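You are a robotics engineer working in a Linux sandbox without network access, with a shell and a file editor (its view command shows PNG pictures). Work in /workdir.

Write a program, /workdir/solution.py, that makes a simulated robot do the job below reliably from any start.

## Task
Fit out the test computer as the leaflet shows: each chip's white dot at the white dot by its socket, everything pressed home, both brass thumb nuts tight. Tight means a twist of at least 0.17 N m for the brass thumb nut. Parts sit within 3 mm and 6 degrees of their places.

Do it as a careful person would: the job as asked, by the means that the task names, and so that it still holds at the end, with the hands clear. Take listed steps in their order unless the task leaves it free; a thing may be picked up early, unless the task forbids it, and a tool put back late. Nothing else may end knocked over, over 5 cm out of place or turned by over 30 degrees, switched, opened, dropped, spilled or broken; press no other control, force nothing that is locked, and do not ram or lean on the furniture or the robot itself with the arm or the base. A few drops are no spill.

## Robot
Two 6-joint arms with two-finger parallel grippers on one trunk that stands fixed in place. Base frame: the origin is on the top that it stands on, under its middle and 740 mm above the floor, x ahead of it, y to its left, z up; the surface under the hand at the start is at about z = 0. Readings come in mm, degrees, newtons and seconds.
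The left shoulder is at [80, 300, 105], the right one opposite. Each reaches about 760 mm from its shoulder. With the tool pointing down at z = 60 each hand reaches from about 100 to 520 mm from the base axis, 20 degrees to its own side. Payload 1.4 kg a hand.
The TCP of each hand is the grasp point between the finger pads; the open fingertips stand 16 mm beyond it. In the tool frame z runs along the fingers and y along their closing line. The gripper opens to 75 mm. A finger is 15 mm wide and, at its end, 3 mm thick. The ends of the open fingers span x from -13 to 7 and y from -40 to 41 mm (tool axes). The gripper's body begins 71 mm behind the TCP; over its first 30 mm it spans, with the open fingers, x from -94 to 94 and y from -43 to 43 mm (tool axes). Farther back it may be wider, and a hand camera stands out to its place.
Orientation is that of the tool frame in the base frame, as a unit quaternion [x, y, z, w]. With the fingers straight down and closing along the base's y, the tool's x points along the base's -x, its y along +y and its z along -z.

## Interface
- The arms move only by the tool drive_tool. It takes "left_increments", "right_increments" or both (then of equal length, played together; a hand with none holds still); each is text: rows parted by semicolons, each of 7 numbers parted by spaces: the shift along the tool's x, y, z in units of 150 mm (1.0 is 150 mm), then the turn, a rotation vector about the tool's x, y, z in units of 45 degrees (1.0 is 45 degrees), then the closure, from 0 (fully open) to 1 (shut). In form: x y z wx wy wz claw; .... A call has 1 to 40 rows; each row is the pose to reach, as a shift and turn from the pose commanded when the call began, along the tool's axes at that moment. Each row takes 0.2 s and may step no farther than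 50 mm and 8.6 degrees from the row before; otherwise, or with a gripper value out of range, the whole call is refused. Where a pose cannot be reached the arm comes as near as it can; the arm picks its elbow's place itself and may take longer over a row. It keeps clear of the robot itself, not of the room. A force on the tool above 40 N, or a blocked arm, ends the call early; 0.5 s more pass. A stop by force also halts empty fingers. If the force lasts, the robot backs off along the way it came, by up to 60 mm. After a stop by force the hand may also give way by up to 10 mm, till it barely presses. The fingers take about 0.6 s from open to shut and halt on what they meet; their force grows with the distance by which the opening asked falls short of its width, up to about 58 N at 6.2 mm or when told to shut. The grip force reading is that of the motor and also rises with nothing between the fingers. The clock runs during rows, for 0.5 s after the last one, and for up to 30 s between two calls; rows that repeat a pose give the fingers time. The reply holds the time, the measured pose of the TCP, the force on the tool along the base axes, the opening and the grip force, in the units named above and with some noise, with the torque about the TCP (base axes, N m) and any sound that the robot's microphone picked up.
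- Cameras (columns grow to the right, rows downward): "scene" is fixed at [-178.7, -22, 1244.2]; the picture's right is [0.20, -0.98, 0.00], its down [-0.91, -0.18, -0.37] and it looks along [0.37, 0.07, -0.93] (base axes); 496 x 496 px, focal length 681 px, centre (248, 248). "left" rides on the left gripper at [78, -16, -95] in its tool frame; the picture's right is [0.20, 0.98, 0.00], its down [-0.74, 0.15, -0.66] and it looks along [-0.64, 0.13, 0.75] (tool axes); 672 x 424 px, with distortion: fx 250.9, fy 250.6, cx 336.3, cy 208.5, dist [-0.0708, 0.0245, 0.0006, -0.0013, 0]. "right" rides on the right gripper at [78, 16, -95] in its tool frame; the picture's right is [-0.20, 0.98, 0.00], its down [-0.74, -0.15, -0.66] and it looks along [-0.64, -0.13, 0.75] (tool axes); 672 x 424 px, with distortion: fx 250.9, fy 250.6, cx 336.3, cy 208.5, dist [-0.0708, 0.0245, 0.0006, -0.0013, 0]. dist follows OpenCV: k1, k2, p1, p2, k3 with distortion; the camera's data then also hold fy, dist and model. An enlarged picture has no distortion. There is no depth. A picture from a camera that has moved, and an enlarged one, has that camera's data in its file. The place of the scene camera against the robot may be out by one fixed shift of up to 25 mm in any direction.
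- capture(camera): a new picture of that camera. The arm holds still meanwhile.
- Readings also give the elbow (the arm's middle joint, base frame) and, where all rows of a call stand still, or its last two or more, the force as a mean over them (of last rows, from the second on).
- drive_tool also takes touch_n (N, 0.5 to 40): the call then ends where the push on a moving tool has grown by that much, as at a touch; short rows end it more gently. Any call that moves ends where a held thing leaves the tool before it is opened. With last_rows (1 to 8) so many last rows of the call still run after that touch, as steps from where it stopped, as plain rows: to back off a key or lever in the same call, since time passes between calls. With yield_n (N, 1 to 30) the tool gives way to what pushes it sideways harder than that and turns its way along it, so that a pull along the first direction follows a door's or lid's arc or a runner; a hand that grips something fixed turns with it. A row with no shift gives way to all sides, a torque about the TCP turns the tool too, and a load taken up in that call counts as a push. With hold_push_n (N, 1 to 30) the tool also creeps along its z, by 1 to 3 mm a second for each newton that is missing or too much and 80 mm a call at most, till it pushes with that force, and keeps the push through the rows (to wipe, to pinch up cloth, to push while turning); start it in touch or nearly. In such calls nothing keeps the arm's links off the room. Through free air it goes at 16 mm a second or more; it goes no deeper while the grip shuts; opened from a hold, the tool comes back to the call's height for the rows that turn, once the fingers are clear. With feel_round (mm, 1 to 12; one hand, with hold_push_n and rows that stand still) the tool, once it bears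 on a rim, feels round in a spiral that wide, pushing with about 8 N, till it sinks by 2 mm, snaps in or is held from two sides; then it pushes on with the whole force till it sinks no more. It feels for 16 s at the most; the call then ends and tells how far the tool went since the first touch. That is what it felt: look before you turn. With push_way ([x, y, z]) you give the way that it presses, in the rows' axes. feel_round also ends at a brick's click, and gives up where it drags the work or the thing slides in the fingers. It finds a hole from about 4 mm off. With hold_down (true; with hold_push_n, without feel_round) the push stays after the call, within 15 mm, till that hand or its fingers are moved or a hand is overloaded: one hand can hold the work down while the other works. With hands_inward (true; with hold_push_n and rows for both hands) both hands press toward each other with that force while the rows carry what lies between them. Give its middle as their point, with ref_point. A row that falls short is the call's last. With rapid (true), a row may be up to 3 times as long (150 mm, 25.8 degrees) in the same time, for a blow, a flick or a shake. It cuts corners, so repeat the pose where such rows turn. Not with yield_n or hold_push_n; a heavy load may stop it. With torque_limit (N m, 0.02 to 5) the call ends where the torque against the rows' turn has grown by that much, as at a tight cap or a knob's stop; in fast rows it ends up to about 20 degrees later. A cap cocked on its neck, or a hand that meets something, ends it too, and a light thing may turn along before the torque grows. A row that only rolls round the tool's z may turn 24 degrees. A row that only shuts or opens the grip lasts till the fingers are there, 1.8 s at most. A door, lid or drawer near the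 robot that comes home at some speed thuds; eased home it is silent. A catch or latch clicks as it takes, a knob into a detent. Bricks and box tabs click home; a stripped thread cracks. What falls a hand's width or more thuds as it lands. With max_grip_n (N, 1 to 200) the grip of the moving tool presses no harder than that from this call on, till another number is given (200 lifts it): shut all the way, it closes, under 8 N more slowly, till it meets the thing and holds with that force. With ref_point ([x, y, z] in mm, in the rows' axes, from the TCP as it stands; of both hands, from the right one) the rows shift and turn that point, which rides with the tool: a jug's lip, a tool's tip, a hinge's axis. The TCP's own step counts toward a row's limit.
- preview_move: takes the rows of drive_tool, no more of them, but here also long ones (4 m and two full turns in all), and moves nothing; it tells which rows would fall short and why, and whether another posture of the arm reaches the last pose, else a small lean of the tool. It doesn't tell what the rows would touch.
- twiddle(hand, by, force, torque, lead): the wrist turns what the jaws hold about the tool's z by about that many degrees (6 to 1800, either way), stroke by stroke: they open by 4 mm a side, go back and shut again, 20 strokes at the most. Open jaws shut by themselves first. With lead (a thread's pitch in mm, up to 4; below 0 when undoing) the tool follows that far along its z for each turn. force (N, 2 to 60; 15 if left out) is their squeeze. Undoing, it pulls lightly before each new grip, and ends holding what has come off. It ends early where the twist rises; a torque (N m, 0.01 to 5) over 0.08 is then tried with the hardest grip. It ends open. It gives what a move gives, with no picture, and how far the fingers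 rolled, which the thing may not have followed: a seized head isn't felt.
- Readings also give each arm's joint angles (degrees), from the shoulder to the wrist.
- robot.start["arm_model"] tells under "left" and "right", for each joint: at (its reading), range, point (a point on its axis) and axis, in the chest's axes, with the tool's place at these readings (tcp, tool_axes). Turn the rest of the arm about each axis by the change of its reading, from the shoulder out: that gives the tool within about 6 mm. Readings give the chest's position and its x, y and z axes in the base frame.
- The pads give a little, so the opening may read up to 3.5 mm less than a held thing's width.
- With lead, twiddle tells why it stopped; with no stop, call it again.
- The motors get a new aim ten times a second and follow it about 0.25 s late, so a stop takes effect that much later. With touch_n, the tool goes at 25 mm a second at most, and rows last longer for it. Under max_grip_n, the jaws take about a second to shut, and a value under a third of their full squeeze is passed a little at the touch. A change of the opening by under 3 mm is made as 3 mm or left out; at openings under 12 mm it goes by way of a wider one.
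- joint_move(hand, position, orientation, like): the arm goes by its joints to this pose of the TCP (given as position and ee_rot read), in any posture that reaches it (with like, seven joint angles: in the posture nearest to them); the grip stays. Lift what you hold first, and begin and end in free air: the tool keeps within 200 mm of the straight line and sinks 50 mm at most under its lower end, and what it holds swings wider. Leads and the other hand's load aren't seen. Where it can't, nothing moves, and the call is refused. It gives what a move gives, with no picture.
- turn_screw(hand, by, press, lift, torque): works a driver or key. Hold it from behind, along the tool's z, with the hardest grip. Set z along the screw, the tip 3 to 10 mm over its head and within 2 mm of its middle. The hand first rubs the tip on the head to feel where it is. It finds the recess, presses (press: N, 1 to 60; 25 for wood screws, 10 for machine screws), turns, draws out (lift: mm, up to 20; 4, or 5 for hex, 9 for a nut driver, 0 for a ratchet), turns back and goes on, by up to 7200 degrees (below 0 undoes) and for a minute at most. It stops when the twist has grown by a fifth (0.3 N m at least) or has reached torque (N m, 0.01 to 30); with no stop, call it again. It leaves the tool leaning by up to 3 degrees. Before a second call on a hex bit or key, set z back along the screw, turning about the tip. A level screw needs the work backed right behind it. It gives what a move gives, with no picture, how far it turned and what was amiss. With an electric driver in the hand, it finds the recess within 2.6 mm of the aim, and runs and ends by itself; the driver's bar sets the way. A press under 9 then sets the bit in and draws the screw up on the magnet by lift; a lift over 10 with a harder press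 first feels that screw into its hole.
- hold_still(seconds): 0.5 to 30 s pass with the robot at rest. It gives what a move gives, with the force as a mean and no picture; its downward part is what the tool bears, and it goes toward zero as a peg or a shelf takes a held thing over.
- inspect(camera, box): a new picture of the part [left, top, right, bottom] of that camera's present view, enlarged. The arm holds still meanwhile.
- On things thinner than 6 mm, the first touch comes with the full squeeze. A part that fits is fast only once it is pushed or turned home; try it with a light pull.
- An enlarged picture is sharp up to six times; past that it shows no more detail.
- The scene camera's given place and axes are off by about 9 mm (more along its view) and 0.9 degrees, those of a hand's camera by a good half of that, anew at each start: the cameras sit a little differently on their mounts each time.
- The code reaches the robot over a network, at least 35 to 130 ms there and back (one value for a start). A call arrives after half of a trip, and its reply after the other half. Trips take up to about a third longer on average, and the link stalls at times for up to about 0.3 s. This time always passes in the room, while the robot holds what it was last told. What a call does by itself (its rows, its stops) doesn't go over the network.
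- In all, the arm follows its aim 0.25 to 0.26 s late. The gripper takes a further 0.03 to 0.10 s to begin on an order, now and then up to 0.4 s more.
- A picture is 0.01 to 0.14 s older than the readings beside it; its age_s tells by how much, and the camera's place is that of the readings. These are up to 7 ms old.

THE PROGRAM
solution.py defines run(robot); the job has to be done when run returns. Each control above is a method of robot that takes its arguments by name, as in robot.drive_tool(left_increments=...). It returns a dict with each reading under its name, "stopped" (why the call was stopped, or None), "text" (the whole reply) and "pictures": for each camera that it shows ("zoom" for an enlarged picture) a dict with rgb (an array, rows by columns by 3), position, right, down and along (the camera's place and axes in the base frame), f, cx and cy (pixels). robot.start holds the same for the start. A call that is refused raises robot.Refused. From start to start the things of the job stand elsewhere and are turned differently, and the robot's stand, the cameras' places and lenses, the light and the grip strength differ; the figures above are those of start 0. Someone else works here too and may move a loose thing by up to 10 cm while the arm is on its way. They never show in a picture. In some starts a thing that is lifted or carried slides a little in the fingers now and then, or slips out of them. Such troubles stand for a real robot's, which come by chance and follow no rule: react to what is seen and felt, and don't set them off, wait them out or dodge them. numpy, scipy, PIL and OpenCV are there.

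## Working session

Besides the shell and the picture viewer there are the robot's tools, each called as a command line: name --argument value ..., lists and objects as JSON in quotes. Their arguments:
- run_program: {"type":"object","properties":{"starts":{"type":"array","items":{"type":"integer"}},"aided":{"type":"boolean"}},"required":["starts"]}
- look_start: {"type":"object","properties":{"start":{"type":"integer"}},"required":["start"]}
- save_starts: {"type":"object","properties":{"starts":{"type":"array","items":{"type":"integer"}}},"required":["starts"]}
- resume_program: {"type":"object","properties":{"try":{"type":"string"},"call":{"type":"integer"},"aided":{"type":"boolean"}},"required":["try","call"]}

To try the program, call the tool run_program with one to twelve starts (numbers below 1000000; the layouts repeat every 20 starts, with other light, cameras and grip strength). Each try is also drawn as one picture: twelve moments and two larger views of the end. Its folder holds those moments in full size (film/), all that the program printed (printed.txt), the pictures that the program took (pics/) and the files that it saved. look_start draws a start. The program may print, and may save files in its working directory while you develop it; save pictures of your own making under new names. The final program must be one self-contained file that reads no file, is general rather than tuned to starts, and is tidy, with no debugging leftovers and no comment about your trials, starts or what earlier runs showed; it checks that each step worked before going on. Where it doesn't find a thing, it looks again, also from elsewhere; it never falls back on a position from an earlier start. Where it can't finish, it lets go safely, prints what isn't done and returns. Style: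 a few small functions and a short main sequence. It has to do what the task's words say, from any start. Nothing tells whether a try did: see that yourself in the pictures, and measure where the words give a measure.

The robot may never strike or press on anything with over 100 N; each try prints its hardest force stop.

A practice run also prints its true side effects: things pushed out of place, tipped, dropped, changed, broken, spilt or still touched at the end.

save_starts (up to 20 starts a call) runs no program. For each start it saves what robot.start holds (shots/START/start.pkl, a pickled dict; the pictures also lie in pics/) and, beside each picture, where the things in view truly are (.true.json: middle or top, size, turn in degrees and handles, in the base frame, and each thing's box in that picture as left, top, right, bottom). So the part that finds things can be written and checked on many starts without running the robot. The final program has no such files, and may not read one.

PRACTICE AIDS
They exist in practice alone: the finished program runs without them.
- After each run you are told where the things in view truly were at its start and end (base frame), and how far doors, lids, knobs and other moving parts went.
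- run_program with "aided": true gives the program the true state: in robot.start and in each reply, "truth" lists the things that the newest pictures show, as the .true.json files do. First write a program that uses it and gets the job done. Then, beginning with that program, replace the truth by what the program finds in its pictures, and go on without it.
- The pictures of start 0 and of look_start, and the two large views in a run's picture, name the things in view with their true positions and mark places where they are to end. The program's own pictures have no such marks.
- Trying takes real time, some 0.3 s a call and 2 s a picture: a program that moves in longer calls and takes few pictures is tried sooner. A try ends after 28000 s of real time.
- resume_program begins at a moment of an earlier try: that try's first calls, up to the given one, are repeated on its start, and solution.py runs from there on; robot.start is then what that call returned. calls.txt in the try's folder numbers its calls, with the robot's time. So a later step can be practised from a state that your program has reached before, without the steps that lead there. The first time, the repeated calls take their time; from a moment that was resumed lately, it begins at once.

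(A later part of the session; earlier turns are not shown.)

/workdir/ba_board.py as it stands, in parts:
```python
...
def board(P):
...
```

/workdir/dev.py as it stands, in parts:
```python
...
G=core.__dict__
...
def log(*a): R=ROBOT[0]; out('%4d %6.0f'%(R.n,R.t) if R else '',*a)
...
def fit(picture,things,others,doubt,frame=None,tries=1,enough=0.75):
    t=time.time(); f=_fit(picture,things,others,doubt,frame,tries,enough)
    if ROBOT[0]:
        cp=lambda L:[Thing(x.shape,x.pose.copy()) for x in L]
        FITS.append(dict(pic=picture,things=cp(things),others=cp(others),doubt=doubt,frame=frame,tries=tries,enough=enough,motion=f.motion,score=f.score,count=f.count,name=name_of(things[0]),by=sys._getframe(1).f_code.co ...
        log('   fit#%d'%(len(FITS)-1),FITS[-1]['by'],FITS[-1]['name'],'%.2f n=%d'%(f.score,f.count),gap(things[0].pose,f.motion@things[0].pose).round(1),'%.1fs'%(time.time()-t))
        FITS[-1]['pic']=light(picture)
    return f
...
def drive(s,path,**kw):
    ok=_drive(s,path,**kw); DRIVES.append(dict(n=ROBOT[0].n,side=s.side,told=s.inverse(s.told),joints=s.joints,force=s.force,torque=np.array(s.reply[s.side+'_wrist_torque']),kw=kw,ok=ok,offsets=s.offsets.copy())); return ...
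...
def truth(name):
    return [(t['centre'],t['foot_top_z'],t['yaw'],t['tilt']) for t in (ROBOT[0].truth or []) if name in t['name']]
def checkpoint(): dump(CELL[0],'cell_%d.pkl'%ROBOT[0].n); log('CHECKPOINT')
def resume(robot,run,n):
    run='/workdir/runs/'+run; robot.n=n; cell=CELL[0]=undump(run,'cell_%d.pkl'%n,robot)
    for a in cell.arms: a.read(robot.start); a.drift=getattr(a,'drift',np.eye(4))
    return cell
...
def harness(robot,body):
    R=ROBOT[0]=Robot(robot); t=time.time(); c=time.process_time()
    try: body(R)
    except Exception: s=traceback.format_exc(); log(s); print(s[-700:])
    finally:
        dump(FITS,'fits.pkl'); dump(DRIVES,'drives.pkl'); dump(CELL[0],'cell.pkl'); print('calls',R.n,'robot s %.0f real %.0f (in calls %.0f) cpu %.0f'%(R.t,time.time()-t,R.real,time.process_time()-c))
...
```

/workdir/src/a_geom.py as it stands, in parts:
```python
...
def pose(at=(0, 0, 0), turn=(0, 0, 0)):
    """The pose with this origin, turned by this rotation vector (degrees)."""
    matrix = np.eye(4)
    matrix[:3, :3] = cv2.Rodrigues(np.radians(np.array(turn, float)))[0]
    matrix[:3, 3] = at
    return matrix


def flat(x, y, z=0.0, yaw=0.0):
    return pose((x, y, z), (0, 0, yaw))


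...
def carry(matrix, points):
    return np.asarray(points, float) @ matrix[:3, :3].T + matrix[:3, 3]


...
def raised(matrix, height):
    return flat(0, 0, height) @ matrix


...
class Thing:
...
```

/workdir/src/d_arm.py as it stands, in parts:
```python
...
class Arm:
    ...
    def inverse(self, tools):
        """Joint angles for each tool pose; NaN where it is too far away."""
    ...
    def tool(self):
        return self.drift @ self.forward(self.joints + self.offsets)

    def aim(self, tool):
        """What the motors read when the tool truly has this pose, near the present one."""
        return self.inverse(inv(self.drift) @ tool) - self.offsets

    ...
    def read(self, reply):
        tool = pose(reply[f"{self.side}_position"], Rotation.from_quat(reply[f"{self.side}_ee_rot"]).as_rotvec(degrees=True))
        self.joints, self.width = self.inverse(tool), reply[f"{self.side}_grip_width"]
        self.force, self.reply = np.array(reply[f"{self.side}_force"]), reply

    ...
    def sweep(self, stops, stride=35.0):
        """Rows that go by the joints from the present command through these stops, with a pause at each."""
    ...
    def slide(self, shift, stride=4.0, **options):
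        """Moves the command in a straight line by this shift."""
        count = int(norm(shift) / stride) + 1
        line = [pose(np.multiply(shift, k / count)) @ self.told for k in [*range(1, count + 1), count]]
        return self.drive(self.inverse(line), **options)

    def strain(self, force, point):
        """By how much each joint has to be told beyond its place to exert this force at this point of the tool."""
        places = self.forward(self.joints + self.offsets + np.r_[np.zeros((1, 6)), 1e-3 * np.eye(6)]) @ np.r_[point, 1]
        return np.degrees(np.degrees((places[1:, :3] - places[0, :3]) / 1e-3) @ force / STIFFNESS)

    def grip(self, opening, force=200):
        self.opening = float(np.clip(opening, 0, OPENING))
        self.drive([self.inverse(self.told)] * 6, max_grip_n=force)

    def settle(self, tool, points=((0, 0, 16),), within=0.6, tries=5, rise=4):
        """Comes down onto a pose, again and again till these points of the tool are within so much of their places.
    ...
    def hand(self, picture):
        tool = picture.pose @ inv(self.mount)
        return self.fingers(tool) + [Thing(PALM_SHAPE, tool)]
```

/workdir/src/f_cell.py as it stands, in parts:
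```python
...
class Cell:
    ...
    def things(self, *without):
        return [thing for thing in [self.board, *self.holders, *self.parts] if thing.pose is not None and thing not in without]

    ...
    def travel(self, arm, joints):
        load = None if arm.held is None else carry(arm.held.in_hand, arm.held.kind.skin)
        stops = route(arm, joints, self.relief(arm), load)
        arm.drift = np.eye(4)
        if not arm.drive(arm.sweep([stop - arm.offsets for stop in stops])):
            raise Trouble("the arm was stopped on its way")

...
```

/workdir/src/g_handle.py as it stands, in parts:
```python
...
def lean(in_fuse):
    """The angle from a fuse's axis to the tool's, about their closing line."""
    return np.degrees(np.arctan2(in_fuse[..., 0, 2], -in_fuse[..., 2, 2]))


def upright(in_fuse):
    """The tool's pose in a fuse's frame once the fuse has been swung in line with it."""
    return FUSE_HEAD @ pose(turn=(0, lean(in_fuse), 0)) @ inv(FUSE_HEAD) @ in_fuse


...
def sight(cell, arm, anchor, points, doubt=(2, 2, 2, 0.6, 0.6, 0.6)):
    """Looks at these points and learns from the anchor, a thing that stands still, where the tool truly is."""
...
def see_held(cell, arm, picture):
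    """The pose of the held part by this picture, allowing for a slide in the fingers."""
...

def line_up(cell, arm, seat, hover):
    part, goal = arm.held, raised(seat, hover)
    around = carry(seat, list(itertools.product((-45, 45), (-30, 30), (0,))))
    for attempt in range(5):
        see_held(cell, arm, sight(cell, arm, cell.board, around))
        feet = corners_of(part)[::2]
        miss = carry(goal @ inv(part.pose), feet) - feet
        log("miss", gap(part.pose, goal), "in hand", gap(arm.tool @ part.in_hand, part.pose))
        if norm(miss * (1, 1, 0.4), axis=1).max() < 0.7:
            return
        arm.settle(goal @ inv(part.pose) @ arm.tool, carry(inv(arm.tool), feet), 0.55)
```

resume_program --try "runs/020_start6" --call 56 --aided true

```text
start 6: the program ran to its end; ended at 220 s after 51 calls; force stops 0; side effects: none; picture: runs/033_start6/film.png
truly, at the start (base frame, mm): card clamp bar middle [451.0, 63.0, 4.0], turned 2.0 degrees; processor chip middle [203.0, 226.0, 16.0], turned -93.0 degrees; video chip middle [295.0, 262.0, 16.0], turned 87.0 degrees; test rom chip middle [207.0, 300.0, 16.0], turned 87.0 degrees; test rom chip middle [251.0, 290.0, 16.0], turned -93.0 degrees; clock chip middle [248.0, 222.0, 18.0], turned -93.0 degrees; heat sink middle [459.0, 330.0, 6.0], turned 49.0 degrees; blade fuse middle [147.0, 27.0, 3.0], turned 143.0 degrees; blade fuse middle [151.0, 112.0, 3.0], turned 65.0 degrees; memory module middle [146.0, -208.0, 20.0], turned -89.0 degrees; memory module middle [174.0, -208.0, 20.0], turned -89.0 degrees; memory module middle [202.0, -208.0, 20.0], turned -89.0 degrees; memory module middle [230.0, -208.0, 20.0], turned -89.0 degrees; blue plug-in card middle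 [300.0, -207.0, 41.0], turned -89.0 degrees; yellow plug-in card middle [334.0, -207.0, 41.0], turned -89.0 degrees; red plug-in card middle [266.0, -207.0, 41.0], turned -89.0 degrees
truly, at the end (base frame, mm): card clamp bar middle [451.0, 63.0, 4.0], turned 2.0 degrees; clock chip middle [248.0, 222.0, 18.0], turned -93.0 degrees; heat sink middle [459.0, 330.0, 6.0], turned 49.0 degrees; blade fuse middle [214.0, 13.0, 17.0], turned -90.0 degrees; blade fuse middle [151.0, 112.0, 3.0], turned 65.0 degrees; memory module middle [146.0, -208.0, 20.0], turned -89.0 degrees; memory module middle [174.0, -208.0, 20.0], turned -89.0 degrees; memory module middle [202.0, -208.0, 20.0], turned -89.0 degrees; memory module middle [230.0, -208.0, 20.0], turned -89.0 degrees; blue plug-in card middle [300.0, -207.0, 41.0], turned -89.0 degrees; yellow plug-in card middle [334.0, -207.0, 41.0], turned -89.0 degrees; red plug-in card middle [266.0, -207.0, 41.0], turned -89.0 degrees; brass thumb nut middle [434.0, -195.0, 7.0], turned -156.0 degrees; test computer board middle [315.0, 30.0, 51.0], turned -90.0 degrees; card holder middle [244.0, -207.0, 11.0], turned -89.0 degrees; chip holder middle [280.0, 255.0, 8.0], turned -93.0 degrees
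calls 107 robot s 220 real 57 (in calls 49) cpu 8
```

```bash
cd /workdir; cut -c1-160 runs/033_start6/log.txt | sed 's/, (\[151.*//'
```

```text
  59    138    fit#0 body fuse 0.81 n=154 [-4.8 -1.3  0.  -0.   0.  -0.7] 0.0s
  59    138    fit#1 body fuse 0.37 n=129 [-0.4  4.  -0.  -0.   0.  -0.1] 0.2s
  59    138 [np.float64(3.062090236547723), np.float64(inf)]
  59    138 left -49.2 [ -4.33   0.    17.22   0.   142.     0.  ]
  62    145    fit#2 sight fuse 0.65 n=152 [ 2.5 -6.8 -1.4 -0.1 -0.4  1.7] 0.3s
  64    147    fit#3 sight fuse 0.65 n=122 [ 1.   0.1  0.  -0.1 -0.   0.5] 0.3s
  67    151    fit#4 sight fuse 0.68 n=105 [-0.   0.   0.2 -0.1 -0.   0.1] 0.3s
  68    153 gripped [-2.21 -0.   -1.42 -0.   -0.18 -0.  ] 17.8
  69    156 CHECKPOINT
  69    156 lean -49.02384659537023 [  7.82   0.    33.35  -0.   180.     0.  ]
  71    160    fit#5 sight BOARD 0.81 n=782 [-1.3 -0.  -0.6  0.   0.4  0. ] 0.2s
  71    160    fit#6 see_held fuse 0.76 n=39 [ 1.1  0.4  0.8  0.3  0.  -0.4] 0.0s
  71    160    fit#7 see_held fuse 0.91 n=42 [ 3.2  0.8 -0.1 -0.  -4.2 -0.7] 0.2s
  71    160 SLID 0.7554505237909027 0.9140411667505531
  74    164    fit#8 sight BOARD 0.82 n=684 [-0.5 -0.9 -0.2 -0.2  0.1 -0.1] 0.2s
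  74    164    fit#9 see_held fuse 0.99 n=42 [-0.4  0.1 -0.3 -0.7 -0.  -0.5] 0.0s
  74    164    fit#10 see_held fuse 1.00 n=42 [-0.1  0.3 -0.6 -0.4 -0.3 -0.3] 0.0s
  74    164 [([224.0, 15.0, 29.0], [21.0, 37.0], -91.0, 52)
  75    166 18.5
  76    169 swung [-0.99 -0.33  0.64 -0.12 -0.1   0.3 ] [-1.8  0.6  0.8] [([241.0, 13.0, 35.0], [27.0, 43.0], -91.0, 52)
  79    172    fit#11 sight BOARD 0.79 n=713 [-0.1  0.2  0.3  0.1  0.  -0. ] 0.2s
  79    172    fit#12 body fuse 0.37 n=35 [ 2.9  0.1  0.7 -0.1 -6.9  0.1] 0.5s
  79    172 lean -6.892607173369668 [([241.0, 14.0, 40.0], [32.0, 48.0], -91.0, 52)
  79    172 CHECKPOINT
  80    172    fit#13 sight BOARD 0.79 n=670 [-0.3  0.1 -0.2 -0.   0.3  0.1] 0.2s
  80    172    fit#14 see_held fuse 0.32 n=137 [ 0.3  0.1  0.1  0.1 -0.1  0. ] 0.1s
  80    172    fit#15 see_held fuse 0.45 n=71 [  5.5   1.    2.    0.2 -10.1  -0. ] 0.3s
  80    172 SLID 0.31711048141647064 0.44956529414291163
  80    172 miss [-4.16 -1.06 -0.58 -0.19 17.2   0.17] in hand [ 0.  0. -0.  0. -0.  0.]
  83    178    fit#16 sight BOARD 0.89 n=419 [-2.1  1.3  0.3  0.1  0.4 -0. ] 0.1s
  83    178    fit#17 see_held fuse 0.49 n=67 [ 0.1  0.2  0.1  0.1  0.  -0.1] 0.1s
  83    178    fit#18 see_held fuse 0.46 n=104 [-0.5  1.1  2.3  0.4 -0.5 -0.2] 0.3s
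  83    178 miss [-2.3   0.91  0.48 -0.26  0.59  0.02] in hand [ 0.12  0.25  0.07  0.11  0.04 -0.09]
  87    184    fit#19 sight BOARD 0.86 n=439 [ 0.4  0.  -0.1  0.   0.   0.1] 0.1s
  87    184    fit#20 see_held fuse 0.44 n=74 [ 0.2 -0.4  0.   0.6 -0.2 -0.4] 0.1s
  87    184    fit#21 see_held fuse 0.51 n=95 [ 0.8  0.4 -2.   0.7  0.  -0.3] 0.3s
  87    184 miss [-0.22  0.31  0.08 -0.44  0.41  0.32] in hand [ 0.2  -0.37  0.02  0.64 -0.24 -0.36]
  87    184 CHECKPOINT
  88    187 down [ 1.02 -0.34 -0.38  0.32 -0.41 -0.3 ] [-0.1 -1.1  0.2] [([241.0, 13.0, 30.0], [20.0, 39.0], -90.0, 35)
  89    187    fit#22 sight BOARD 0.79 n=407 [ 0.2 -0.1  0.  -0.1 -0.1 -0. ] 0.1s
  89    187    fit#23 see_held fuse 0.50 n=88 [ 0.2 -0.   0.1  0.2 -0.1 -0.3] 0.1s
  89    187    fit#24 see_held fuse 0.44 n=92 [ 0.2 -0.1  0.4  0.1 -0.6 -0.3] 0.2s
  89    187 landed [ 0.88  0.03 -0.26 -0.09 -0.17 -0.19]
  90    189 push 4 [ 2.08 -0.64 -2.84  0.48 -0.48 -0.27] [-0.1  0.6  2.9] [([242.0, 13.0, 28.0], [18.0, 37.0], -90.0, 35)
  91    191 push 8 [ 2.86 -1.   -3.76  0.37 -0.82 -0.26] [0.5 1.  7.6] [([242.0, 13.0, 28.0], [18.0, 37.0], -90.0, 35)
  92    192 push 12 [ 3.07 -0.84 -4.07  0.48 -0.82 -0.27] [-0.2 -1.7 12.1] [([242.0, 13.0, 28.0], [18.0, 37.0], -90.0, 35)
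  93    193 push 16 [ 3.43 -0.84 -4.68  0.48 -0.93 -0.27] [-0.3  0.3 15.2] [([242.0, 13.0, 28.0], [18.0, 37.0], -90.0, 35)
  94    195 relaxed [-0.   -0.72 -1.84  0.17  0.11 -0.12] [ 0.5 -0.8  0. ]
  97    199    fit#25 sight BOARD 0.85 n=654 [-0.7 -0.3  0.2 -0.   0.  -0.1] 0.2s
  97    199    fit#26 body fuse 0.11 n=40 [-0.1  0.  -0.4 -0.1 -0.2  0. ] 0.1s
  97    199 released [-0.05  0.03 -0.38 -0.09 -0.19  0.  ] [([214.0, 13.0, 17.0], [14.0, 19.0], -90.0, 90)
 101    208 top [-0.01  0.44 -4.02] [-0.3  0.1  0.4]
 102    210 push 10 [  5.79  -0.3  -12.58] [-0.3 -0.3  7.4] [([214.0, 13.0, 17.0], [14.0, 19.0], -90.0, 90)
 103    212 push 20 [  6.57  -0.35 -13.89] [ 0.1 -0.2 16.2] [([214.0, 13.0, 17.0], [14.0, 19.0], -90.0, 90)
 104    215 push 30 [  6.7   -0.62 -14.91] [ 1.3 -0.2 25.2] [([214.0, 13.0, 17.0], [14.0, 19.0], -90.0, 90)
 105    217 relaxed [ 0.17  1.14 -9.17] [ 0.7  0.8 -0.7]
 107    220    fit#27 sight BOARD 0.72 n=843 [-0.3 -0.2 -0.  -0.  -0.  -0.1] 1.7s
 107    220    fit#28 body fuse 0.00 n=0 [0. 0. 0. 0. 0. 0.] 0.1s
 107    220 pressed [0. 0. 0. 0. 0. 0.] [([214.0, 13.0, 17.0], [14.0, 19.0], -90.0, 90)
```

```bash
cd /workdir; cat >> src/g_handle.py <<'E'


def stand_up(cell, arm, seat):
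    """Swings a fuse that was picked up lying into line with the fingers, with its blades against the holder's side."""
    part = arm.held
    angle, hold = lean(inv(part.in_hand)), upright(inv(part.in_hand))
    side, length = np.sign(angle), FUSE_HEAD[2, 3]
    wall = seat @ flat(side * 4.35, 0, 0.5)

    def swung(to, away=0.0):
        """The tool's pose with the fuse at that angle and the ends of its blades that far from the wall."""
        height = np.cos(np.radians(angle)) * 0.4 + np.cos(np.radians(to)) * 0.6 - 1
        return wall @ flat(side * (length * np.sin(np.radians(to)) + away), 0, length * height) @ hold

    cell.travel(arm, arm.inverse(raised(swung(abs(angle), 4), 16)))
    see_held(cell, arm, sight(cell, arm, cell.board, around(seat)))
    part.in_hand = inv(arm.tool) @ part.pose
    hold = upright(inv(part.in_hand))
    arm.settle(raised(swung(abs(angle), 4), 9), within=1)
    arm.follow([swung(abs(angle), away) for away in (4, 4, 2, 0, -2)])
    log(truth("fuse"), arm.force)
    arm.grip(0, 6)
    arm.follow([swung(to, -2) for to in np.linspace(abs(angle), -4, 8)])
    arm.grip(0, 50)
    log(truth("fuse"), arm.force, gap(swung(0), arm.tool))
    part.in_hand = inv(hold)
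    picture = sight(cell, arm, cell.board, around(seat))
    others, touch = arm.hand(picture) + cell.things(part), wall @ flat(0, 0, 2.5)
    guesses = [touch @ pose(turn=(0, side * to, 0)) @ flat(0, 0, -3) for to in (0, -15, 15, 30)]
    fits = [(fit(picture, [Thing(FUSE.shape, guess)], others, (0.15, 1, 2.5, 1, 7, 1), touch, 8, 0.8), guess) for guess in guesses]
    found, guess = max(fits, key=lambda pair: pair[0].score)
    part.in_hand = inv(arm.tool) @ found.motion @ guess
    log("stood", lean(inv(part.in_hand)), gap(inv(hold), part.in_hand))
    arm.slide(seat[:3, :3] @ (side * 3, 0, 14))
E
python - <<'E'
s=open('/workdir/src/g_handle.py').read()
s=s.replace('''def line_up(cell, arm, seat, hover):
    part, goal = arm.held, raised(seat, hover)
    around = carry(seat, list(itertools.product((-45, 45), (-30, 30), (0,))))
''','''def around(seat):
    return carry(seat, list(itertools.product((-40, 40), (-30, 30), (0,))))


def line_up(cell, arm, seat, hover):
    part, goal = arm.held, raised(seat, hover)
''').replace("sight(cell, arm, cell.board, around))","sight(cell, arm, cell.board, around(seat)))")
open('/workdir/src/g_handle.py','w').write(s)
s=open('/workdir/src/d_arm.py').read()
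s=s.replace('''    def strain(self''','''    def follow(self, tools, **options):
        """Goes through these poses, which lie near the present one and near each other."""
        stops = self.aim(np.array(tools)) + self.lag
        return self.drive(self.sweep(stops[:1], 4) + [*stops[1:], stops[-1]], **options)

    def strain(self''')
open('/workdir/src/d_arm.py','w').write(s)
s=open('/workdir/dev.py').read()
s=s.replace("def checkpoint()","G['truth']=truth\ndef checkpoint()")
open('/workdir/dev.py','w').write(s)
s=open('/workdir/solution.py').read()
a=s.index("        a=lean("); b=s.index("        line_up(")
s=s[:a]+"        stand_up(cell,arm,seat); checkpoint()\n"+s[b:]
open('/workdir/solution.py','w').write(s)
E
```

```text
(no output)
```

resume_program --try "runs/020_start6" --call 56 --aided true

```text
start 6: the program ran to its end; ended at 248 s after 64 calls; force stops 0; side effects: none; picture: runs/034_start6/film.png
truly, at the start (base frame, mm): card clamp bar middle [451.0, 63.0, 4.0], turned 2.0 degrees; processor chip middle [203.0, 226.0, 16.0], turned -93.0 degrees; video chip middle [295.0, 262.0, 16.0], turned 87.0 degrees; test rom chip middle [207.0, 300.0, 16.0], turned 87.0 degrees; test rom chip middle [251.0, 290.0, 16.0], turned -93.0 degrees; clock chip middle [248.0, 222.0, 18.0], turned -93.0 degrees; heat sink middle [459.0, 330.0, 6.0], turned 49.0 degrees; blade fuse middle [147.0, 27.0, 3.0], turned 143.0 degrees; blade fuse middle [151.0, 112.0, 3.0], turned 65.0 degrees; memory module middle [146.0, -208.0, 20.0], turned -89.0 degrees; memory module middle [174.0, -208.0, 20.0], turned -89.0 degrees; memory module middle [202.0, -208.0, 20.0], turned -89.0 degrees; memory module middle [230.0, -208.0, 20.0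], turned -89.0 degrees; blue plug-in card middle [300.0, -207.0, 41.0], turned -89.0 degrees; yellow plug-in card middle [334.0, -207.0, 41.0], turned -89.0 degrees; red plug-in card middle [266.0, -207.0, 41.0], turned -89.0 degrees
truly, at the end (base frame, mm): card clamp bar middle [451.0, 63.0, 4.0], turned 2.0 degrees; video chip middle [295.0, 262.0, 16.0], turned 87.0 degrees; test rom chip middle [207.0, 300.0, 16.0], turned 87.0 degrees; heat sink middle [459.0, 330.0, 6.0], turned 49.0 degrees; blade fuse middle [255.0, 15.0, 17.0], turned -94.0 degrees; blade fuse middle [151.0, 112.0, 3.0], turned 65.0 degrees; memory module middle [146.0, -208.0, 20.0], turned -89.0 degrees; memory module middle [174.0, -208.0, 20.0], turned -89.0 degrees; memory module middle [202.0, -208.0, 20.0], turned -89.0 degrees; memory module middle [230.0, -208.0, 20.0], turned -89.0 degrees; blue plug-in card middle [300.0, -207.0, 41.0], turned -89.0 degrees; yellow plug-in card middle [334.0, -207.0, 41.0], turned -89.0 degrees; red plug-in card middle [266.0, -207.0, 41.0], turned -89.0 degrees; brass thumb nut middle [434.0, -195.0, 7.0], turned -156.0 degrees; test computer board middle [315.0, 30.0, 51.0], turned -90.0 degrees; card holder middle [244.0, -207.0, 11.0], turned -89.0 degrees
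calls 120 robot s 248 real 77 (in calls 68) cpu 8
```

```bash
cd /workdir; cut -c1-200 runs/034_start6/log.txt | sed 's/, (\[151[^)]*)//' | tail -n +9
```

```text
  69    156 CHECKPOINT
  71    160    fit#5 sight BOARD 0.81 n=750 [-1.3 -0.1 -0.6  0.   0.4  0. ] 0.2s
  71    160    fit#6 see_held fuse 0.52 n=57 [ 1.3  0.1  0.9 -0.1  0.   0.2] 0.1s
  71    160    fit#7 see_held fuse 0.96 n=42 [ 3.4  0.4  0.1 -0.7 -3.9 -0.3] 0.0s
  71    160 SLID 0.5158034282394766 0.9560522267817485
  73    165 [([227.0, 14.0, 28.0], [19.0, 36.0], -89.0, 52)] [-1.1  0.7 -0.5]
  76    171 [([241.0, 13.0, 31.0], [23.0, 39.0], -89.0, 51)] [-1.1  1.9 -1. ] [ 1.64 -1.13  0.52 -0.2   0.4  -0.08]
  77    171    fit#8 sight BOARD 0.80 n=669 [-0.6 -0.   0.1 -0.   0.1 -0.1] 0.2s
  77    171    fit#9 stand_up FUSE 0.38 n=141 [ 0.2 -2.  11.2  0.  -3.5  0.1] 0.3s
  77    171    fit#10 stand_up FUSE 0.31 n=120 [-0.3 -0.5 -0.2  0.   5.7  0.1] 0.2s
  77    171    fit#11 stand_up FUSE 0.37 n=110 [ 0.4 -2.1 13.7 -0.2 -7.7  0.1] 0.2s
  77    171    fit#12 stand_up FUSE 0.42 n=108 [-0.3 -2.1 13.4  0.1  7.3  0.2] 0.2s
  77    171 stood -22.97142994666025 [  0.82  -0.72 -15.46  -0.07 -22.97  -0.41]
  78    174 CHECKPOINT
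  79    174    fit#13 sight BOARD 0.82 n=723 [-0.7 -0.5  0.1 -0.1  0.  -0.2] 0.3s
  79    174    fit#14 see_held fuse 0.44 n=110 [ 0.1 -0.2  0.   0.   0.  -0.2] 0.1s
  79    174    fit#15 see_held fuse 0.44 n=111 [ 0.5 -0.1 -0.6 -0.   0.2 -0.3] 0.3s
  79    174 miss [  5.09  -0.2  -13.65  -0.41  22.38   0.1 ] in hand [ 0.1  -0.18  0.04  0.03  0.02 -0.21]
  83    181    fit#16 sight BOARD 0.95 n=941 [-1.3  1.2  0.4  0.1  0.2  0. ] 0.2s
  83    181    fit#17 see_held fuse 0.38 n=106 [ 0.3 -0.3  0.1  0.7  0.  -0.1] 0.1s
  83    181    fit#18 see_held fuse 0.28 n=52 [ 0.2 -0.3 -1.2 -0.  -4.7  0.1] 0.3s
  83    181 miss [-1.82  1.57  0.25 -0.62  0.23 -0.2 ] in hand [ 0.25 -0.32  0.07  0.69  0.03 -0.11]
  88    189    fit#19 sight BOARD 0.95 n=958 [-0.4 -0.5  0.3 -0.   0.  -0.1] 0.3s
  88    189    fit#20 see_held fuse 0.41 n=107 [ 0.4 -0.   0.1  0.2  0.   0. ] 0.1s
  88    189    fit#21 see_held fuse 0.28 n=51 [ 1.   0.  -0.5  0.1 -6.7 -0.2] 0.3s
  88    189 miss [-0.98 -0.78  0.02  0.4   0.25 -0.32] in hand [ 0.35 -0.01  0.08  0.16  0.03  0.01]
  94    200    fit#22 sight BOARD 0.96 n=934 [-0.2  0.2 -0.3  0.   0.   0. ] 0.3s
  94    200    fit#23 see_held fuse 0.39 n=108 [ 0.2 -0.2  0.   0.2  0.  -0.4] 0.1s
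  94    200    fit#24 see_held fuse 0.28 n=51 [ 0.9 -0.3 -0.8 -0.2 -6.7 -0.1] 0.3s
  94    200 miss [-1.27  0.7   0.27  0.19  0.3   0.51] in hand [ 0.24 -0.23  0.05  0.23  0.02 -0.39]
  98    207    fit#25 sight BOARD 0.95 n=954 [-0.3 -0.1 -0.1  0.  -0.  -0.1] 0.2s
  98    207    fit#26 see_held fuse 0.35 n=108 [ 0.3 -0.1  0.1  0.1  0.  -0. ] 0.1s
  98    207    fit#27 see_held fuse 0.38 n=69 [ 0.4 -1.5 -4.9  0.7 -2.8  0.2] 0.3s
  98    207 miss [-0.87 -0.18 -0.5   0.11  0.29 -0.6 ] in hand [ 0.33 -0.07  0.06  0.07  0.02 -0.02]
 100    211 CHECKPOINT
 101    214 down [ 2.34  0.11  7.13 -0.47 -0.29  0.55] [ 3.8 -1.3  7.3] [([247.0, 15.0, 22.0], [13.0, 32.0], -90.0, 29)]
 102    214    fit#28 sight BOARD 0.95 n=969 [-0.9 -0.5 -0.1  0.   0.  -0.2] 0.3s
 102    214    fit#29 see_held fuse 0.42 n=108 [ 0.3  0.3  0.1 -0.1  0.  -0.3] 0.1s
 102    214    fit#30 see_held fuse 0.29 n=51 [ 1.3  0.1  0.  -0.1 -8.1 -0.2] 0.3s
 102    214 landed [ 2.81  0.54  7.27 -0.67 -0.2  -0.15]
 103    216 push 4 [ 4.57 -0.07  6.19 -0.78 -0.42  1.01] [ 4.3 -0.6 10.7] [([247.0, 15.0, 22.0], [13.0, 32.0], -89.0, 29)]
 104    217 push 8 [ 5.25 -0.05  5.19 -0.99 -0.64  1.16] [ 2.8  1.3 13. ] [([247.0, 15.0, 22.0], [13.0, 32.0], -89.0, 29)]
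 105    219 push 12 [ 5.46 -0.15  4.68 -0.99 -0.64  1.16] [ 2.9 -0.3 17. ] [([247.0, 15.0, 22.0], [13.0, 32.0], -89.0, 29)]
 106    221 push 16 [ 5.79 -0.31  4.25 -0.88 -0.77  1.14] [ 0.3  0.8 19.9] [([247.0, 15.0, 22.0], [13.0, 32.0], -89.0, 29)]
 107    222 relaxed [ 3.45  0.41  7.44 -1.09  0.17  1.19] [ 4.1 -0.7  6.1]
 110    227    fit#31 sight BOARD 0.95 n=713 [ 0.5  0.2  0.6 -0.1 -0.1  0.1] 0.2s
 110    227    fit#32 body fuse 0.09 n=70 [ 0.1 -0.2 -0.1  0.5  0.2 -0. ] 0.1s
 110    227 released [ 0.08 -0.16 -0.14  0.52  0.21 -0.  ] [([255.0, 15.0, 17.0], [14.0, 19.0], -94.0, 90)]
 114    235 top [-1.86  0.61 -5.05] [-0.4 -0.3  0.3]
 115    238 push 10 [  2.92  -0.74 -12.75] [-1.2  0.7  8.1] [([255.0, 15.0, 17.0], [14.0, 19.0], -94.0, 90)]
 116    241 push 20 [  3.68  -0.49 -13.97] [-2.4  0.9 17.2] [([255.0, 15.0, 17.0], [14.0, 19.0], -94.0, 90)]
 117    243 push 30 [  4.25  -0.68 -15.07] [-0.6 -0.4 26.2] [([255.0, 15.0, 17.0], [14.0, 19.0], -94.0, 90)]
 118    246 relaxed [-1.42  1.15 -8.95] [ 1.3 -1.6 -0.1]
 119    248   REPLY drive_tool {} | None | left hand out of reach, approached as far as the arm can: row 7 (row 7: joint 4 at its end (1 is at the shoulder); short by 5.0 mm and 0.0 degrees) / left jo
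 120    248    fit#33 sight BOARD 0.85 n=539 [ 0.5  0.6 -0.1 -0.1  0.3  0.2] 0.1s
 120    248    fit#34 body fuse 0.10 n=20 [ 0.1 -0.1  0.2  0.5  0.3  0. ] 0.1s
 120    248 pressed [ 0.07 -0.13  0.19  0.47  0.27  0.01] [([255.0, 15.0, 17.0], [14.0, 19.0], -94.0, 90)]
```

```bash
cd /workdir; cat > solution.py <<'E'
import sys; sys.path.insert(0,'/workdir')
from dev import *
def body(robot):
    cell=resume(robot,'034_start6',69); arm=cell.arms[0]; part=arm.held; seat=cell.board.pose@SEATS[6][1]
    angle, hold = lean(inv(part.in_hand)), upright(inv(part.in_hand))
    side, length = np.sign(angle), FUSE_HEAD[2, 3]
    if (seat@hold)[0,0]>0: seat=seat@flat(0,0,0,180)
    wall = seat @ flat(side * 4.35, 0, 0.5)
    def swung(to, away=0.0):
        height = np.cos(np.radians(angle)) * 0.4 + np.cos(np.radians(to)) * 0.6 - 1
        return wall @ flat(side * (length * np.sin(np.radians(to)) + away), 0, length * height) @ hold
    cell.travel(arm, arm.inverse(raised(swung(abs(angle), 4), 16)))
    see_held(cell, arm, sight(cell, arm, cell.board, around(seat)))
    part.in_hand = inv(arm.tool) @ part.pose
    hold = upright(inv(part.in_hand))
    arm.settle(raised(swung(abs(angle), 4), 9), within=1)
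    arm.follow([swung(abs(angle), away) for away in (4, 4)])
    arm.grip(0,4); checkpoint()
    for away in range(2,-24,-2):
        arm.follow([swung(abs(angle), away)]); log(away,gap(swung(abs(angle)),arm.tool)[:3],arm.force,arm.width,arm.reply['left_grasp_force'],truth('fuse'))
        if away in (-2,-12,-22): sight(cell, arm, cell.board, around(seat))
def run(robot): harness(robot,body)
E
```

```text
(no output)
```

resume_program --try "runs/034_start6" --call 69 --aided true

```text
start 6: the program ran to its end; ended at 182 s after 21 calls; force stops 0; side effects: pc fuse is still touched; picture: runs/035_start6/film.png
truly, at the start (base frame, mm): card clamp bar middle [451.0, 63.0, 4.0], turned 2.0 degrees; processor chip middle [203.0, 226.0, 16.0], turned -93.0 degrees; video chip middle [295.0, 262.0, 16.0], turned 87.0 degrees; test rom chip middle [207.0, 300.0, 16.0], turned 87.0 degrees; test rom chip middle [251.0, 290.0, 16.0], turned -93.0 degrees; clock chip middle [248.0, 222.0, 18.0], turned -93.0 degrees; heat sink middle [459.0, 330.0, 6.0], turned 49.0 degrees; blade fuse middle [147.0, 27.0, 3.0], turned 143.0 degrees; blade fuse middle [151.0, 112.0, 3.0], turned 65.0 degrees; memory module middle [146.0, -208.0, 20.0], turned -89.0 degrees; memory module middle [174.0, -208.0, 20.0], turned -89.0 degrees; memory module middle [202.0, -208.0, 20.0], turned -89.0 degrees; memory module middle [230.0, -208.0, 20.0], turned -89.0 degrees; blue plug-in card middle [300.0, -207.0, 41.0], turned -89.0 degrees; yellow plug-in card middle [334.0, -207.0, 41.0], turned -89.0 degrees; red plug-in card middle [266.0, -207.0, 41.0], turned -89.0 degrees
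truly, at the end (base frame, mm): card clamp bar middle [451.0, 63.0, 4.0], turned 2.0 degrees; processor chip middle [203.0, 226.0, 16.0], turned -93.0 degrees; video chip middle [295.0, 262.0, 16.0], turned 87.0 degrees; heat sink middle [459.0, 330.0, 6.0], turned 49.0 degrees; blade fuse middle [229.0, 14.0, 30.0], turned -90.0 degrees; blade fuse middle [151.0, 112.0, 3.0], turned 65.0 degrees; memory module middle [146.0, -208.0, 20.0], turned -89.0 degrees; memory module middle [174.0, -208.0, 20.0], turned -89.0 degrees; memory module middle [202.0, -208.0, 20.0], turned -89.0 degrees; memory module middle [230.0, -208.0, 20.0], turned -89.0 degrees; blue plug-in card middle [300.0, -207.0, 41.0], turned -89.0 degrees; yellow plug-in card middle [334.0, -207.0, 41.0], turned -89.0 degrees; red plug-in card middle [266.0, -207.0, 41.0], turned -89.0 degrees; brass thumb nut middle [456.0, -52.0, 7.0], turned -144.0 degrees; brass thumb nut middle [434.0, -195.0, 7.0], turned -156.0 degrees; test computer board middle [315.0, 30.0, 51.0], turned -90.0 degrees
calls 90 robot s 182 real 20 (in calls 19) cpu 1
```

```bash
cd /workdir; cut -c1-200 runs/035_start6/log.txt | sed 's/, (\[151[^)]*)//'
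```

```text
  71    160    fit#0 sight BOARD 0.79 n=739 [-1.7 -0.4 -0.5 -0.   0.4 -0.1] 0.2s
  71    160    fit#1 see_held fuse 0.54 n=57 [1.2 0.6 0.8 0.  0.  0.1] 0.1s
  71    160    fit#2 see_held fuse 0.96 n=57 [ 3.   0.8  0.3 -1.  -4.1 -0.4] 0.0s
  71    160 SLID 0.5429304024189545 0.9617767223589995
  74    166 CHECKPOINT
  75    167 2 [-3.25  0.24  1.55] [-1.2  0.9 -1. ] 18.6 5.9 [([223.0, 14.0, 28.0], [20.0, 36.0], -89.0, 52)]
  76    168 0 [-2.24 -0.65  0.84] [-1.4  2.3 -0.7] 18.6 5.9 [([224.0, 13.0, 28.0], [19.0, 36.0], -89.0, 52)]
  77    169 -2 [ 0.3  -0.45  0.93] [-1.6  0.1 -0.6] 18.6 5.3 [([226.0, 13.0, 28.0], [20.0, 36.0], -89.0, 52)]
  78    169    fit#3 sight BOARD 0.82 n=672 [-0.1 -0.2  0.  -0.1  0.1 -0.1] 0.1s
  79    171 -4 [ 1.61 -0.13  1.17] [-2.   1.   0.2] 18.6 6.0 [([227.0, 13.0, 28.0], [20.0, 36.0], -89.0, 52)]
  80    172 -6 [ 1.92 -0.32  0.64] [-1.5  1.1  0. ] 18.6 5.9 [([227.0, 13.0, 28.0], [19.0, 36.0], -90.0, 52)]
  81    173 -8 [ 2.24 -0.32  0.74] [-2.4  1.2 -0.9] 18.6 5.5 [([227.0, 13.0, 28.0], [19.0, 36.0], -90.0, 51)]
  82    174 -10 [ 2.67 -0.22  0.84] [-3.3  1.4 -0.7] 18.6 5.8 [([228.0, 13.0, 28.0], [19.0, 36.0], -90.0, 51)]
  83    176 -12 [3.19 0.18 1.44] [-3.2  0.7 -0.8] 18.6 5.7 [([228.0, 13.0, 28.0], [20.0, 37.0], -90.0, 50)]
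  84    176    fit#4 sight BOARD 0.79 n=634 [ 1.1  0.4 -0.   0.   0.   0.1] 0.1s
  85    177 -14 [2.64 0.   1.28] [-4.5  1.8  0.4] 18.6 5.8 [([228.0, 13.0, 29.0], [20.0, 37.0], -90.0, 49)]
  86    178 -16 [2.96 0.01 1.46] [-4.7  1.3 -0.6] 18.6 6.3 [([228.0, 13.0, 29.0], [20.0, 37.0], -90.0, 48)]
  87    179 -18 [ 3.57 -0.09  1.96] [-4.1  0.7 -0.7] 18.6 6.1 [([228.0, 13.0, 29.0], [20.0, 38.0], -90.0, 46)]
  88    180 -20 [ 4.59 -0.09  2.56] [-5.1  0.8 -0.1] 18.6 6.0 [([228.0, 13.0, 29.0], [20.0, 38.0], -90.0, 42)]
  89    182 -22 [6.64 0.5  3.08] [-3.3  0.6 -0.9] 18.6 6.7 [([229.0, 14.0, 30.0], [20.0, 39.0], -90.0, 35)]
  90    182    fit#5 sight BOARD 0.79 n=638 [ 0.5  0.1 -0.4 -0.  -0.1  0. ] 0.1s
```

```bash
cd /workdir; python - <<'E'
s=open('/workdir/src/g_handle.py').read()
a=s.index("def stand_up")
s=s[:a]+'''def stand_up(cell, arm, seat):
    """Swings a fuse that was picked up lying into line with the fingers, with its blades against the holder's side."""
    part, length = arm.held, FUSE_HEAD[2, 3]
    angle = np.radians(lean(inv(part.in_hand)))
    side, reach = np.sign(angle), length * abs(np.sin(angle))
    wall, hold = seat @ flat(side * 4.35, 0, 0.5), upright(inv(part.in_hand))

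    def head_at(away, leaning):
        """The tool's pose with the fuse's head that far from the wall, and as high as if it leaned by so much."""
        return wall @ flat(side * away, 0, np.sqrt(length ** 2 - leaning ** 2) - length) @ hold

    cell.travel(arm, arm.inverse(raised(head_at(reach + 4, reach), 16)))
    see_held(cell, arm, sight(cell, arm, cell.board, around(seat)))
    hold = upright(inv(part.pose) @ arm.tool)
    arm.settle(raised(head_at(reach + 4, reach), 9), within=1)
    arm.follow([head_at(reach + 4, reach)])
    arm.grip(0, 3)
    for push in range(6, 48, 3):
        away = side * (inv(wall) @ arm.tool @ inv(hold))[0, 3]
        log(push, away, arm.force, arm.width, truth("fuse"))
        if away < 3:
            break
        arm.follow([head_at(reach - push, min(away + 3, reach))])
    arm.follow([head_at(away - 4, min(abs(away) + 3, reach))])
    arm.grip(0, 50)
    log(truth("fuse"), arm.force)
    part.in_hand = inv(hold)
    picture = sight(cell, arm, cell.board, around(seat))
    others, touch = arm.hand(picture) + cell.things(part), wall @ flat(0, 0, 2.5)
    guesses = [touch @ pose(turn=(0, side * to, 0)) @ flat(0, 0, -3) for to in (0, -15, 15, 30)]
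    fits = [(fit(picture, [Thing(FUSE.shape, guess)], others, (0.15, 1, 2.5, 1, 7, 1), touch, 8, 0.8), guess) for guess in guesses]
    found, guess = max(fits, key=lambda pair: pair[0].score)
    part.in_hand = inv(arm.tool) @ found.motion @ guess
    log("stood", lean(inv(part.in_hand)), gap(inv(hold), part.in_hand))
    arm.slide(seat[:3, :3] @ (side * 7, 0, 14))
'''
open('/workdir/src/g_handle.py','w').write(s)
E
cat > solution.py <<'E'
import sys; sys.path.insert(0,'/workdir')
from dev import *
def top_press(cell,arm,part,seat,n):
    T=arm.tool; g=inv(seat)@T; tips=carry(g,[(7,0,16),(-5,0,16)]); low=tips[tips[:,2].argmin()] if abs(np.diff(tips[:,2]))>1 else tips.mean(0)
    g[:3,3]+=np.array([0,0,part.kind.height+5])-low; point=carry(inv(g),(0,0,part.kind.height+5))
    arm.grip(0,30); arm.settle(seat@g,tries=2); arm.slide((0,0,-9),2); q0=arm.inverse(arm.told); at=lambda:carry(inv(seat)@arm.tool,point)-(0,0,part.kind.height)
    log('top',at(),arm.force)
    for k in n:
        arm.drive(arm.sweep([q0+arm.strain((0,0,-k),point)],4)); log('push',k,at(),arm.force,truth('fuse'))
    arm.drive(arm.sweep([q0],10)); log('relaxed',at(),arm.force); arm.slide((0,0,30))
def body(robot):
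    cell=resume(robot,'034_start6',69); arm=cell.arms[0]; part=arm.held; seat=cell.board.pose@SEATS[6][1]
    if (seat@upright(inv(part.in_hand)))[0,0]>0: seat=seat@flat(0,0,0,180)
    if 1:
        stand_up(cell,arm,seat); checkpoint()
        line_up(cell,arm,seat,part.kind.depth+4); held=inv(arm.tool)@part.pose; checkpoint()
        at=lambda:gap(seat,arm.tool@held)
        arm.slide((0,0,-part.kind.depth-4-2),2); log('down',at(),arm.force,truth('fuse'))
        see_held(cell,arm,sight(cell,arm,cell.board,around(seat))); log('landed',gap(seat,part.pose))
        q0=arm.inverse(arm.told)
        for n in (4,8,12,16):
            arm.drive(arm.sweep([q0+arm.strain((0,0,-n),part.in_hand[:3,3])],4)); log('push',n,at(),arm.force,truth('fuse'))
        arm.drive(arm.sweep([q0],10)); log('relaxed',at(),arm.force)
        arm.grip(part.kind.width+12); arm.slide((0,0,25)); arm.held=None; part.pose=seat
        p=sight(cell,arm,cell.board,around(seat)); f=G['fit'](p,[part],arm.hand(p)+cell.things(part),(.3,.3,2,1,1,.3),None,6); log('released',gap(seat,f.motion@seat),truth('fuse'))
        top_press(cell,arm,part,seat,(10,20,30))
        p=sight(cell,arm,cell.board,around(seat)); f=G['fit'](p,[part],arm.hand(p)+cell.things(part),(.3,.3,2,1,1,.3),None,6); log('pressed',gap(seat,f.motion@seat),truth('fuse'))
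def run(robot): harness(robot,body)
E
```

```text
(no output)
```

resume_program --try "runs/034_start6" --call 69 --aided true

```text
start 6: the program ran to its end; ended at 223 s after 43 calls; force stops 0; side effects: none; picture: runs/036_start6/film.png
truly, at the start (base frame, mm): card clamp bar middle [451.0, 63.0, 4.0], turned 2.0 degrees; processor chip middle [203.0, 226.0, 16.0], turned -93.0 degrees; video chip middle [295.0, 262.0, 16.0], turned 87.0 degrees; test rom chip middle [207.0, 300.0, 16.0], turned 87.0 degrees; test rom chip middle [251.0, 290.0, 16.0], turned -93.0 degrees; clock chip middle [248.0, 222.0, 18.0], turned -93.0 degrees; heat sink middle [459.0, 330.0, 6.0], turned 49.0 degrees; blade fuse middle [147.0, 27.0, 3.0], turned 143.0 degrees; blade fuse middle [151.0, 112.0, 3.0], turned 65.0 degrees; memory module middle [146.0, -208.0, 20.0], turned -89.0 degrees; memory module middle [174.0, -208.0, 20.0], turned -89.0 degrees; memory module middle [202.0, -208.0, 20.0], turned -89.0 degrees; memory module middle [230.0, -208.0, 20.0], turned -89.0 degrees; blue plug-in card middle [300.0, -207.0, 41.0], turned -89.0 degrees; yellow plug-in card middle [334.0, -207.0, 41.0], turned -89.0 degrees; red plug-in card middle [266.0, -207.0, 41.0], turned -89.0 degrees
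truly, at the end (base frame, mm): card clamp bar middle [451.0, 63.0, 4.0], turned 2.0 degrees; processor chip middle [203.0, 226.0, 16.0], turned -93.0 degrees; video chip middle [295.0, 262.0, 16.0], turned 87.0 degrees; heat sink middle [459.0, 330.0, 6.0], turned 49.0 degrees; blade fuse middle [239.0, 14.0, 26.0], turned -90.0 degrees; blade fuse middle [151.0, 112.0, 3.0], turned 65.0 degrees; memory module middle [146.0, -208.0, 20.0], turned -89.0 degrees; memory module middle [174.0, -208.0, 20.0], turned -89.0 degrees; memory module middle [202.0, -208.0, 20.0], turned -89.0 degrees; memory module middle [230.0, -208.0, 20.0], turned -89.0 degrees; blue plug-in card middle [300.0, -207.0, 41.0], turned -89.0 degrees; yellow plug-in card middle [334.0, -207.0, 41.0], turned -89.0 degrees; red plug-in card middle [266.0, -207.0, 41.0], turned -89.0 degrees; brass thumb nut middle [434.0, -195.0, 7.0], turned -156.0 degrees; test computer board middle [315.0, 30.0, 51.0], turned -90.0 degrees; card holder middle [244.0, -207.0, 11.0], turned -89.0 degrees
calls 112 robot s 223 real 40 (in calls 36) cpu 4
```

```bash
cd /workdir; cut -c1-200 runs/036_start6/log.txt | sed 's/, (\[151[^)]*)//'
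```

```text
  71    160    fit#0 sight BOARD 0.80 n=739 [-1.7 -0.4 -0.5 -0.1  0.3 -0.1] 0.2s
  71    160    fit#1 see_held fuse 0.55 n=58 [ 1.2  0.6  0.8 -0.2  0.   0. ] 0.1s
  71    160    fit#2 see_held fuse 0.91 n=58 [ 1.2  0.2  2.5 -0.6 -3.1 -0.2] 0.0s
  71    160 SLID 0.5490684083744054 0.9078210480187459
  74    166 6 17.803170523731797 [-0.8  0.7 -1.1] 18.6 [([224.0, 15.0, 25.0], [17.0, 33.0], -89.0, 52)]
  75    167 9 13.411216481547765 [-1.8  1.1  0.3] 18.6 [([227.0, 14.0, 25.0], [16.0, 33.0], -90.0, 51)]
  76    168 12 12.94317305588924 [-3.7  1.6 -0.6] 18.6 [([228.0, 14.0, 25.0], [17.0, 33.0], -90.0, 50)]
  77    170 15 12.75808596053193 [-3.9  1.6  0.5] 18.6 [([228.0, 14.0, 25.0], [17.0, 33.0], -90.0, 50)]
  78    171 18 12.275926224603007 [-4.   0.2  2.3] 18.6 [([228.0, 14.0, 25.0], [17.0, 33.0], -90.0, 48)]
  79    172 21 11.809361658361384 [-5.1  0.9  0.2] 18.6 [([228.0, 14.0, 25.0], [17.0, 34.0], -90.0, 46)]
  80    174 24 9.897344322854783 [-4.   2.1 -0.6] 18.7 [([229.0, 15.0, 26.0], [17.0, 35.0], -90.0, 37)]
  81    175 27 5.678293352467321 [-3.5  1.   0.8] 18.7 [([231.0, 15.0, 27.0], [17.0, 37.0], -90.0, 22)]
  82    176 30 0.5984944309047471 [-3.6  1.4 -0.9] 18.7 [([234.0, 14.0, 28.0], [19.0, 38.0], -90.0, 4)]
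  84    180 [([234.0, 15.0, 28.0], [18.0, 38.0], -90.0, 5)] [ 0.  -0.6 -0.3]
  85    180    fit#3 sight BOARD 0.80 n=667 [-0.3 -0.6  0.2 -0.1  0.1 -0.1] 0.1s
  85    180    fit#4 stand_up FUSE 0.79 n=137 [ 0.4  1.   0.8  1.1 -5.9  0.1] 0.3s
  85    180    fit#5 stand_up FUSE 0.80 n=128 [  1.2   1.    0.7   0.8 -20.9  -0. ] 0.0s
  85    180    fit#6 stand_up FUSE 0.79 n=136 [-0.4  1.   0.7  1.3  9.   0.2] 0.2s
  85    180    fit#7 stand_up FUSE 0.76 n=135 [-1.1  1.   0.4  1.5 24.   0.4] 0.2s
  85    180 stood -7.288993862131756 [-1.82  0.23 -1.98 -0.71 -7.29 -0.31]
  86    182 CHECKPOINT
  87    182    fit#8 sight BOARD 0.81 n=717 [-0.9 -0.1 -0.1  0.1  0.1 -0.1] 0.2s
  87    182    fit#9 see_held fuse 0.79 n=136 [-0.   0.  -0.2  0.3 -0.   0.2] 0.0s
  87    182    fit#10 see_held fuse 0.80 n=133 [ 0.3  0.1 -0.7  0.2  0.2  0.1] 0.4s
  87    182 miss [ 6.65 -0.31 -2.26 -1.02  6.81 -0.56] in hand [-0.    0.   -0.15  0.25 -0.01  0.2 ]
  90    187    fit#11 sight BOARD 0.84 n=540 [ 0.3  1.4 -0.1  0.   0.   0.2] 0.1s
  90    187    fit#12 see_held fuse 0.71 n=136 [-0.   0.3 -0.1  0.1 -0.1  0.2] 0.1s
  90    187    fit#13 see_held fuse 0.72 n=133 [ 0.1  0.4 -0.4  0.4 -0.1  0.3] 0.3s
  90    187 miss [ 0.25  0.91 -0.64  0.17 -0.1   0.18] in hand [-0.03  0.32 -0.13  0.14 -0.08  0.22]
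  92    189    fit#14 sight BOARD 0.87 n=536 [ 0.  -0.2  0.1 -0.  -0.   0. ] 0.1s
  92    189    fit#15 see_held fuse 0.73 n=136 [-0.   0.3 -0.1  0.3 -0.1  0.3] 0.1s
  92    189    fit#16 see_held fuse 0.73 n=134 [ 0.1  0.4 -0.3  0.5 -0.1  0.4] 0.3s
  92    189 miss [ 0.41  0.13 -0.06 -0.27 -0.25 -0.01] in hand [-0.01  0.32 -0.11  0.34 -0.06  0.32]
  92    189 CHECKPOINT
  93    192 down [ 0.26 -0.56  4.71 -0.18  0.26  0.15] [ 0.5 -2.   4.1] [([239.0, 14.0, 32.0], [22.0, 42.0], -90.0, 1)]
  94    192    fit#17 sight BOARD 0.87 n=522 [-0.2 -1.  -0.4 -0.1 -0.1 -0.1] 0.1s
  94    192    fit#18 see_held fuse 0.71 n=108 [-0.2 -0.  -0.2  0.3 -0.1  0.1] 0.1s
  94    192    fit#19 see_held fuse 0.70 n=91 [-0.1  0.  -0.5  0.3 -0.2  0.1] 0.3s
  94    192 landed [ 0.3  -0.13  5.05 -0.13  0.29  0.06]
  95    194 push 4 [ 1.04  0.45  4.12 -0.22  0.08  0.27] [ 0.3 -0.6  7.4] [([239.0, 14.0, 32.0], [22.0, 41.0], -90.0, 1)]
  96    196 push 8 [ 1.56  0.57  2.78 -0.23 -0.15  0.15] [ 0.9 -0.6 11.5] [([239.0, 14.0, 30.0], [21.0, 40.0], -90.0, 1)]
  97    197 push 12 [ 1.26  0.33  1.16 -0.12 -0.15  0.15] [-0.6  0.4 12.7] [([239.0, 14.0, 29.0], [20.0, 39.0], -90.0, 1)]
  98    198 push 16 [ 1.47  0.66 -2.04  0.12  0.08  0.14] [ 0.9  0.2 16.6] [([239.0, 14.0, 26.0], [16.0, 36.0], -90.0, 1)]
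  99    200 relaxed [-0.1   0.53 -0.25 -0.1   0.43  0.27] [ 1.9 -0.1  0.6]
 102    204    fit#20 sight BOARD 0.84 n=976 [-0.1  1.4  0.4  0.1  0.   0.1] 0.2s
 102    204    fit#21 body fuse 0.85 n=78 [ 0.1 -0.3 -0.4 -0.2 -0.3 -0. ] 0.0s
 102    204 released [ 0.12 -0.31 -0.39 -0.19 -0.32 -0.03] [([239.0, 14.0, 26.0], [17.0, 36.0], -90.0, 0)]
 106    213 top [ 0.88 -0.16  1.07] [ 0.2 -0.7  2.6]
 107    215 push 10 [ 2.19 -0.59 -0.21] [ 1.2 -1.5 13. ] [([240.0, 14.0, 26.0], [17.0, 36.0], -90.0, 5)]
 108    217 push 20 [ 2.33 -0.78 -1.3 ] [ 0.5  0.6 22.6] [([240.0, 14.0, 26.0], [16.0, 36.0], -90.0, 5)]
 109    219 push 30 [ 1.48  1.09 -4.36] [-0.3  1.4 28.4] [([240.0, 14.0, 26.0], [16.0, 36.0], -90.0, 5)]
 110    221 relaxed [-0.19 -0.89  0.83] [-0.5  2.1  3.5]
 112    223    fit#22 sight BOARD 0.85 n=958 [-1.  -1.2  0.3 -0.1 -0.  -0.2] 0.2s
 112    223    fit#23 body fuse 0.81 n=62 [ 0.1 -0.4 -0.3 -0.4 -0.7  0. ] 0.0s
 112    223 pressed [ 0.09 -0.37 -0.25 -0.43 -0.72  0.04] [([239.0, 14.0, 26.0], [17.0, 36.0], -90.0, 0)]
```

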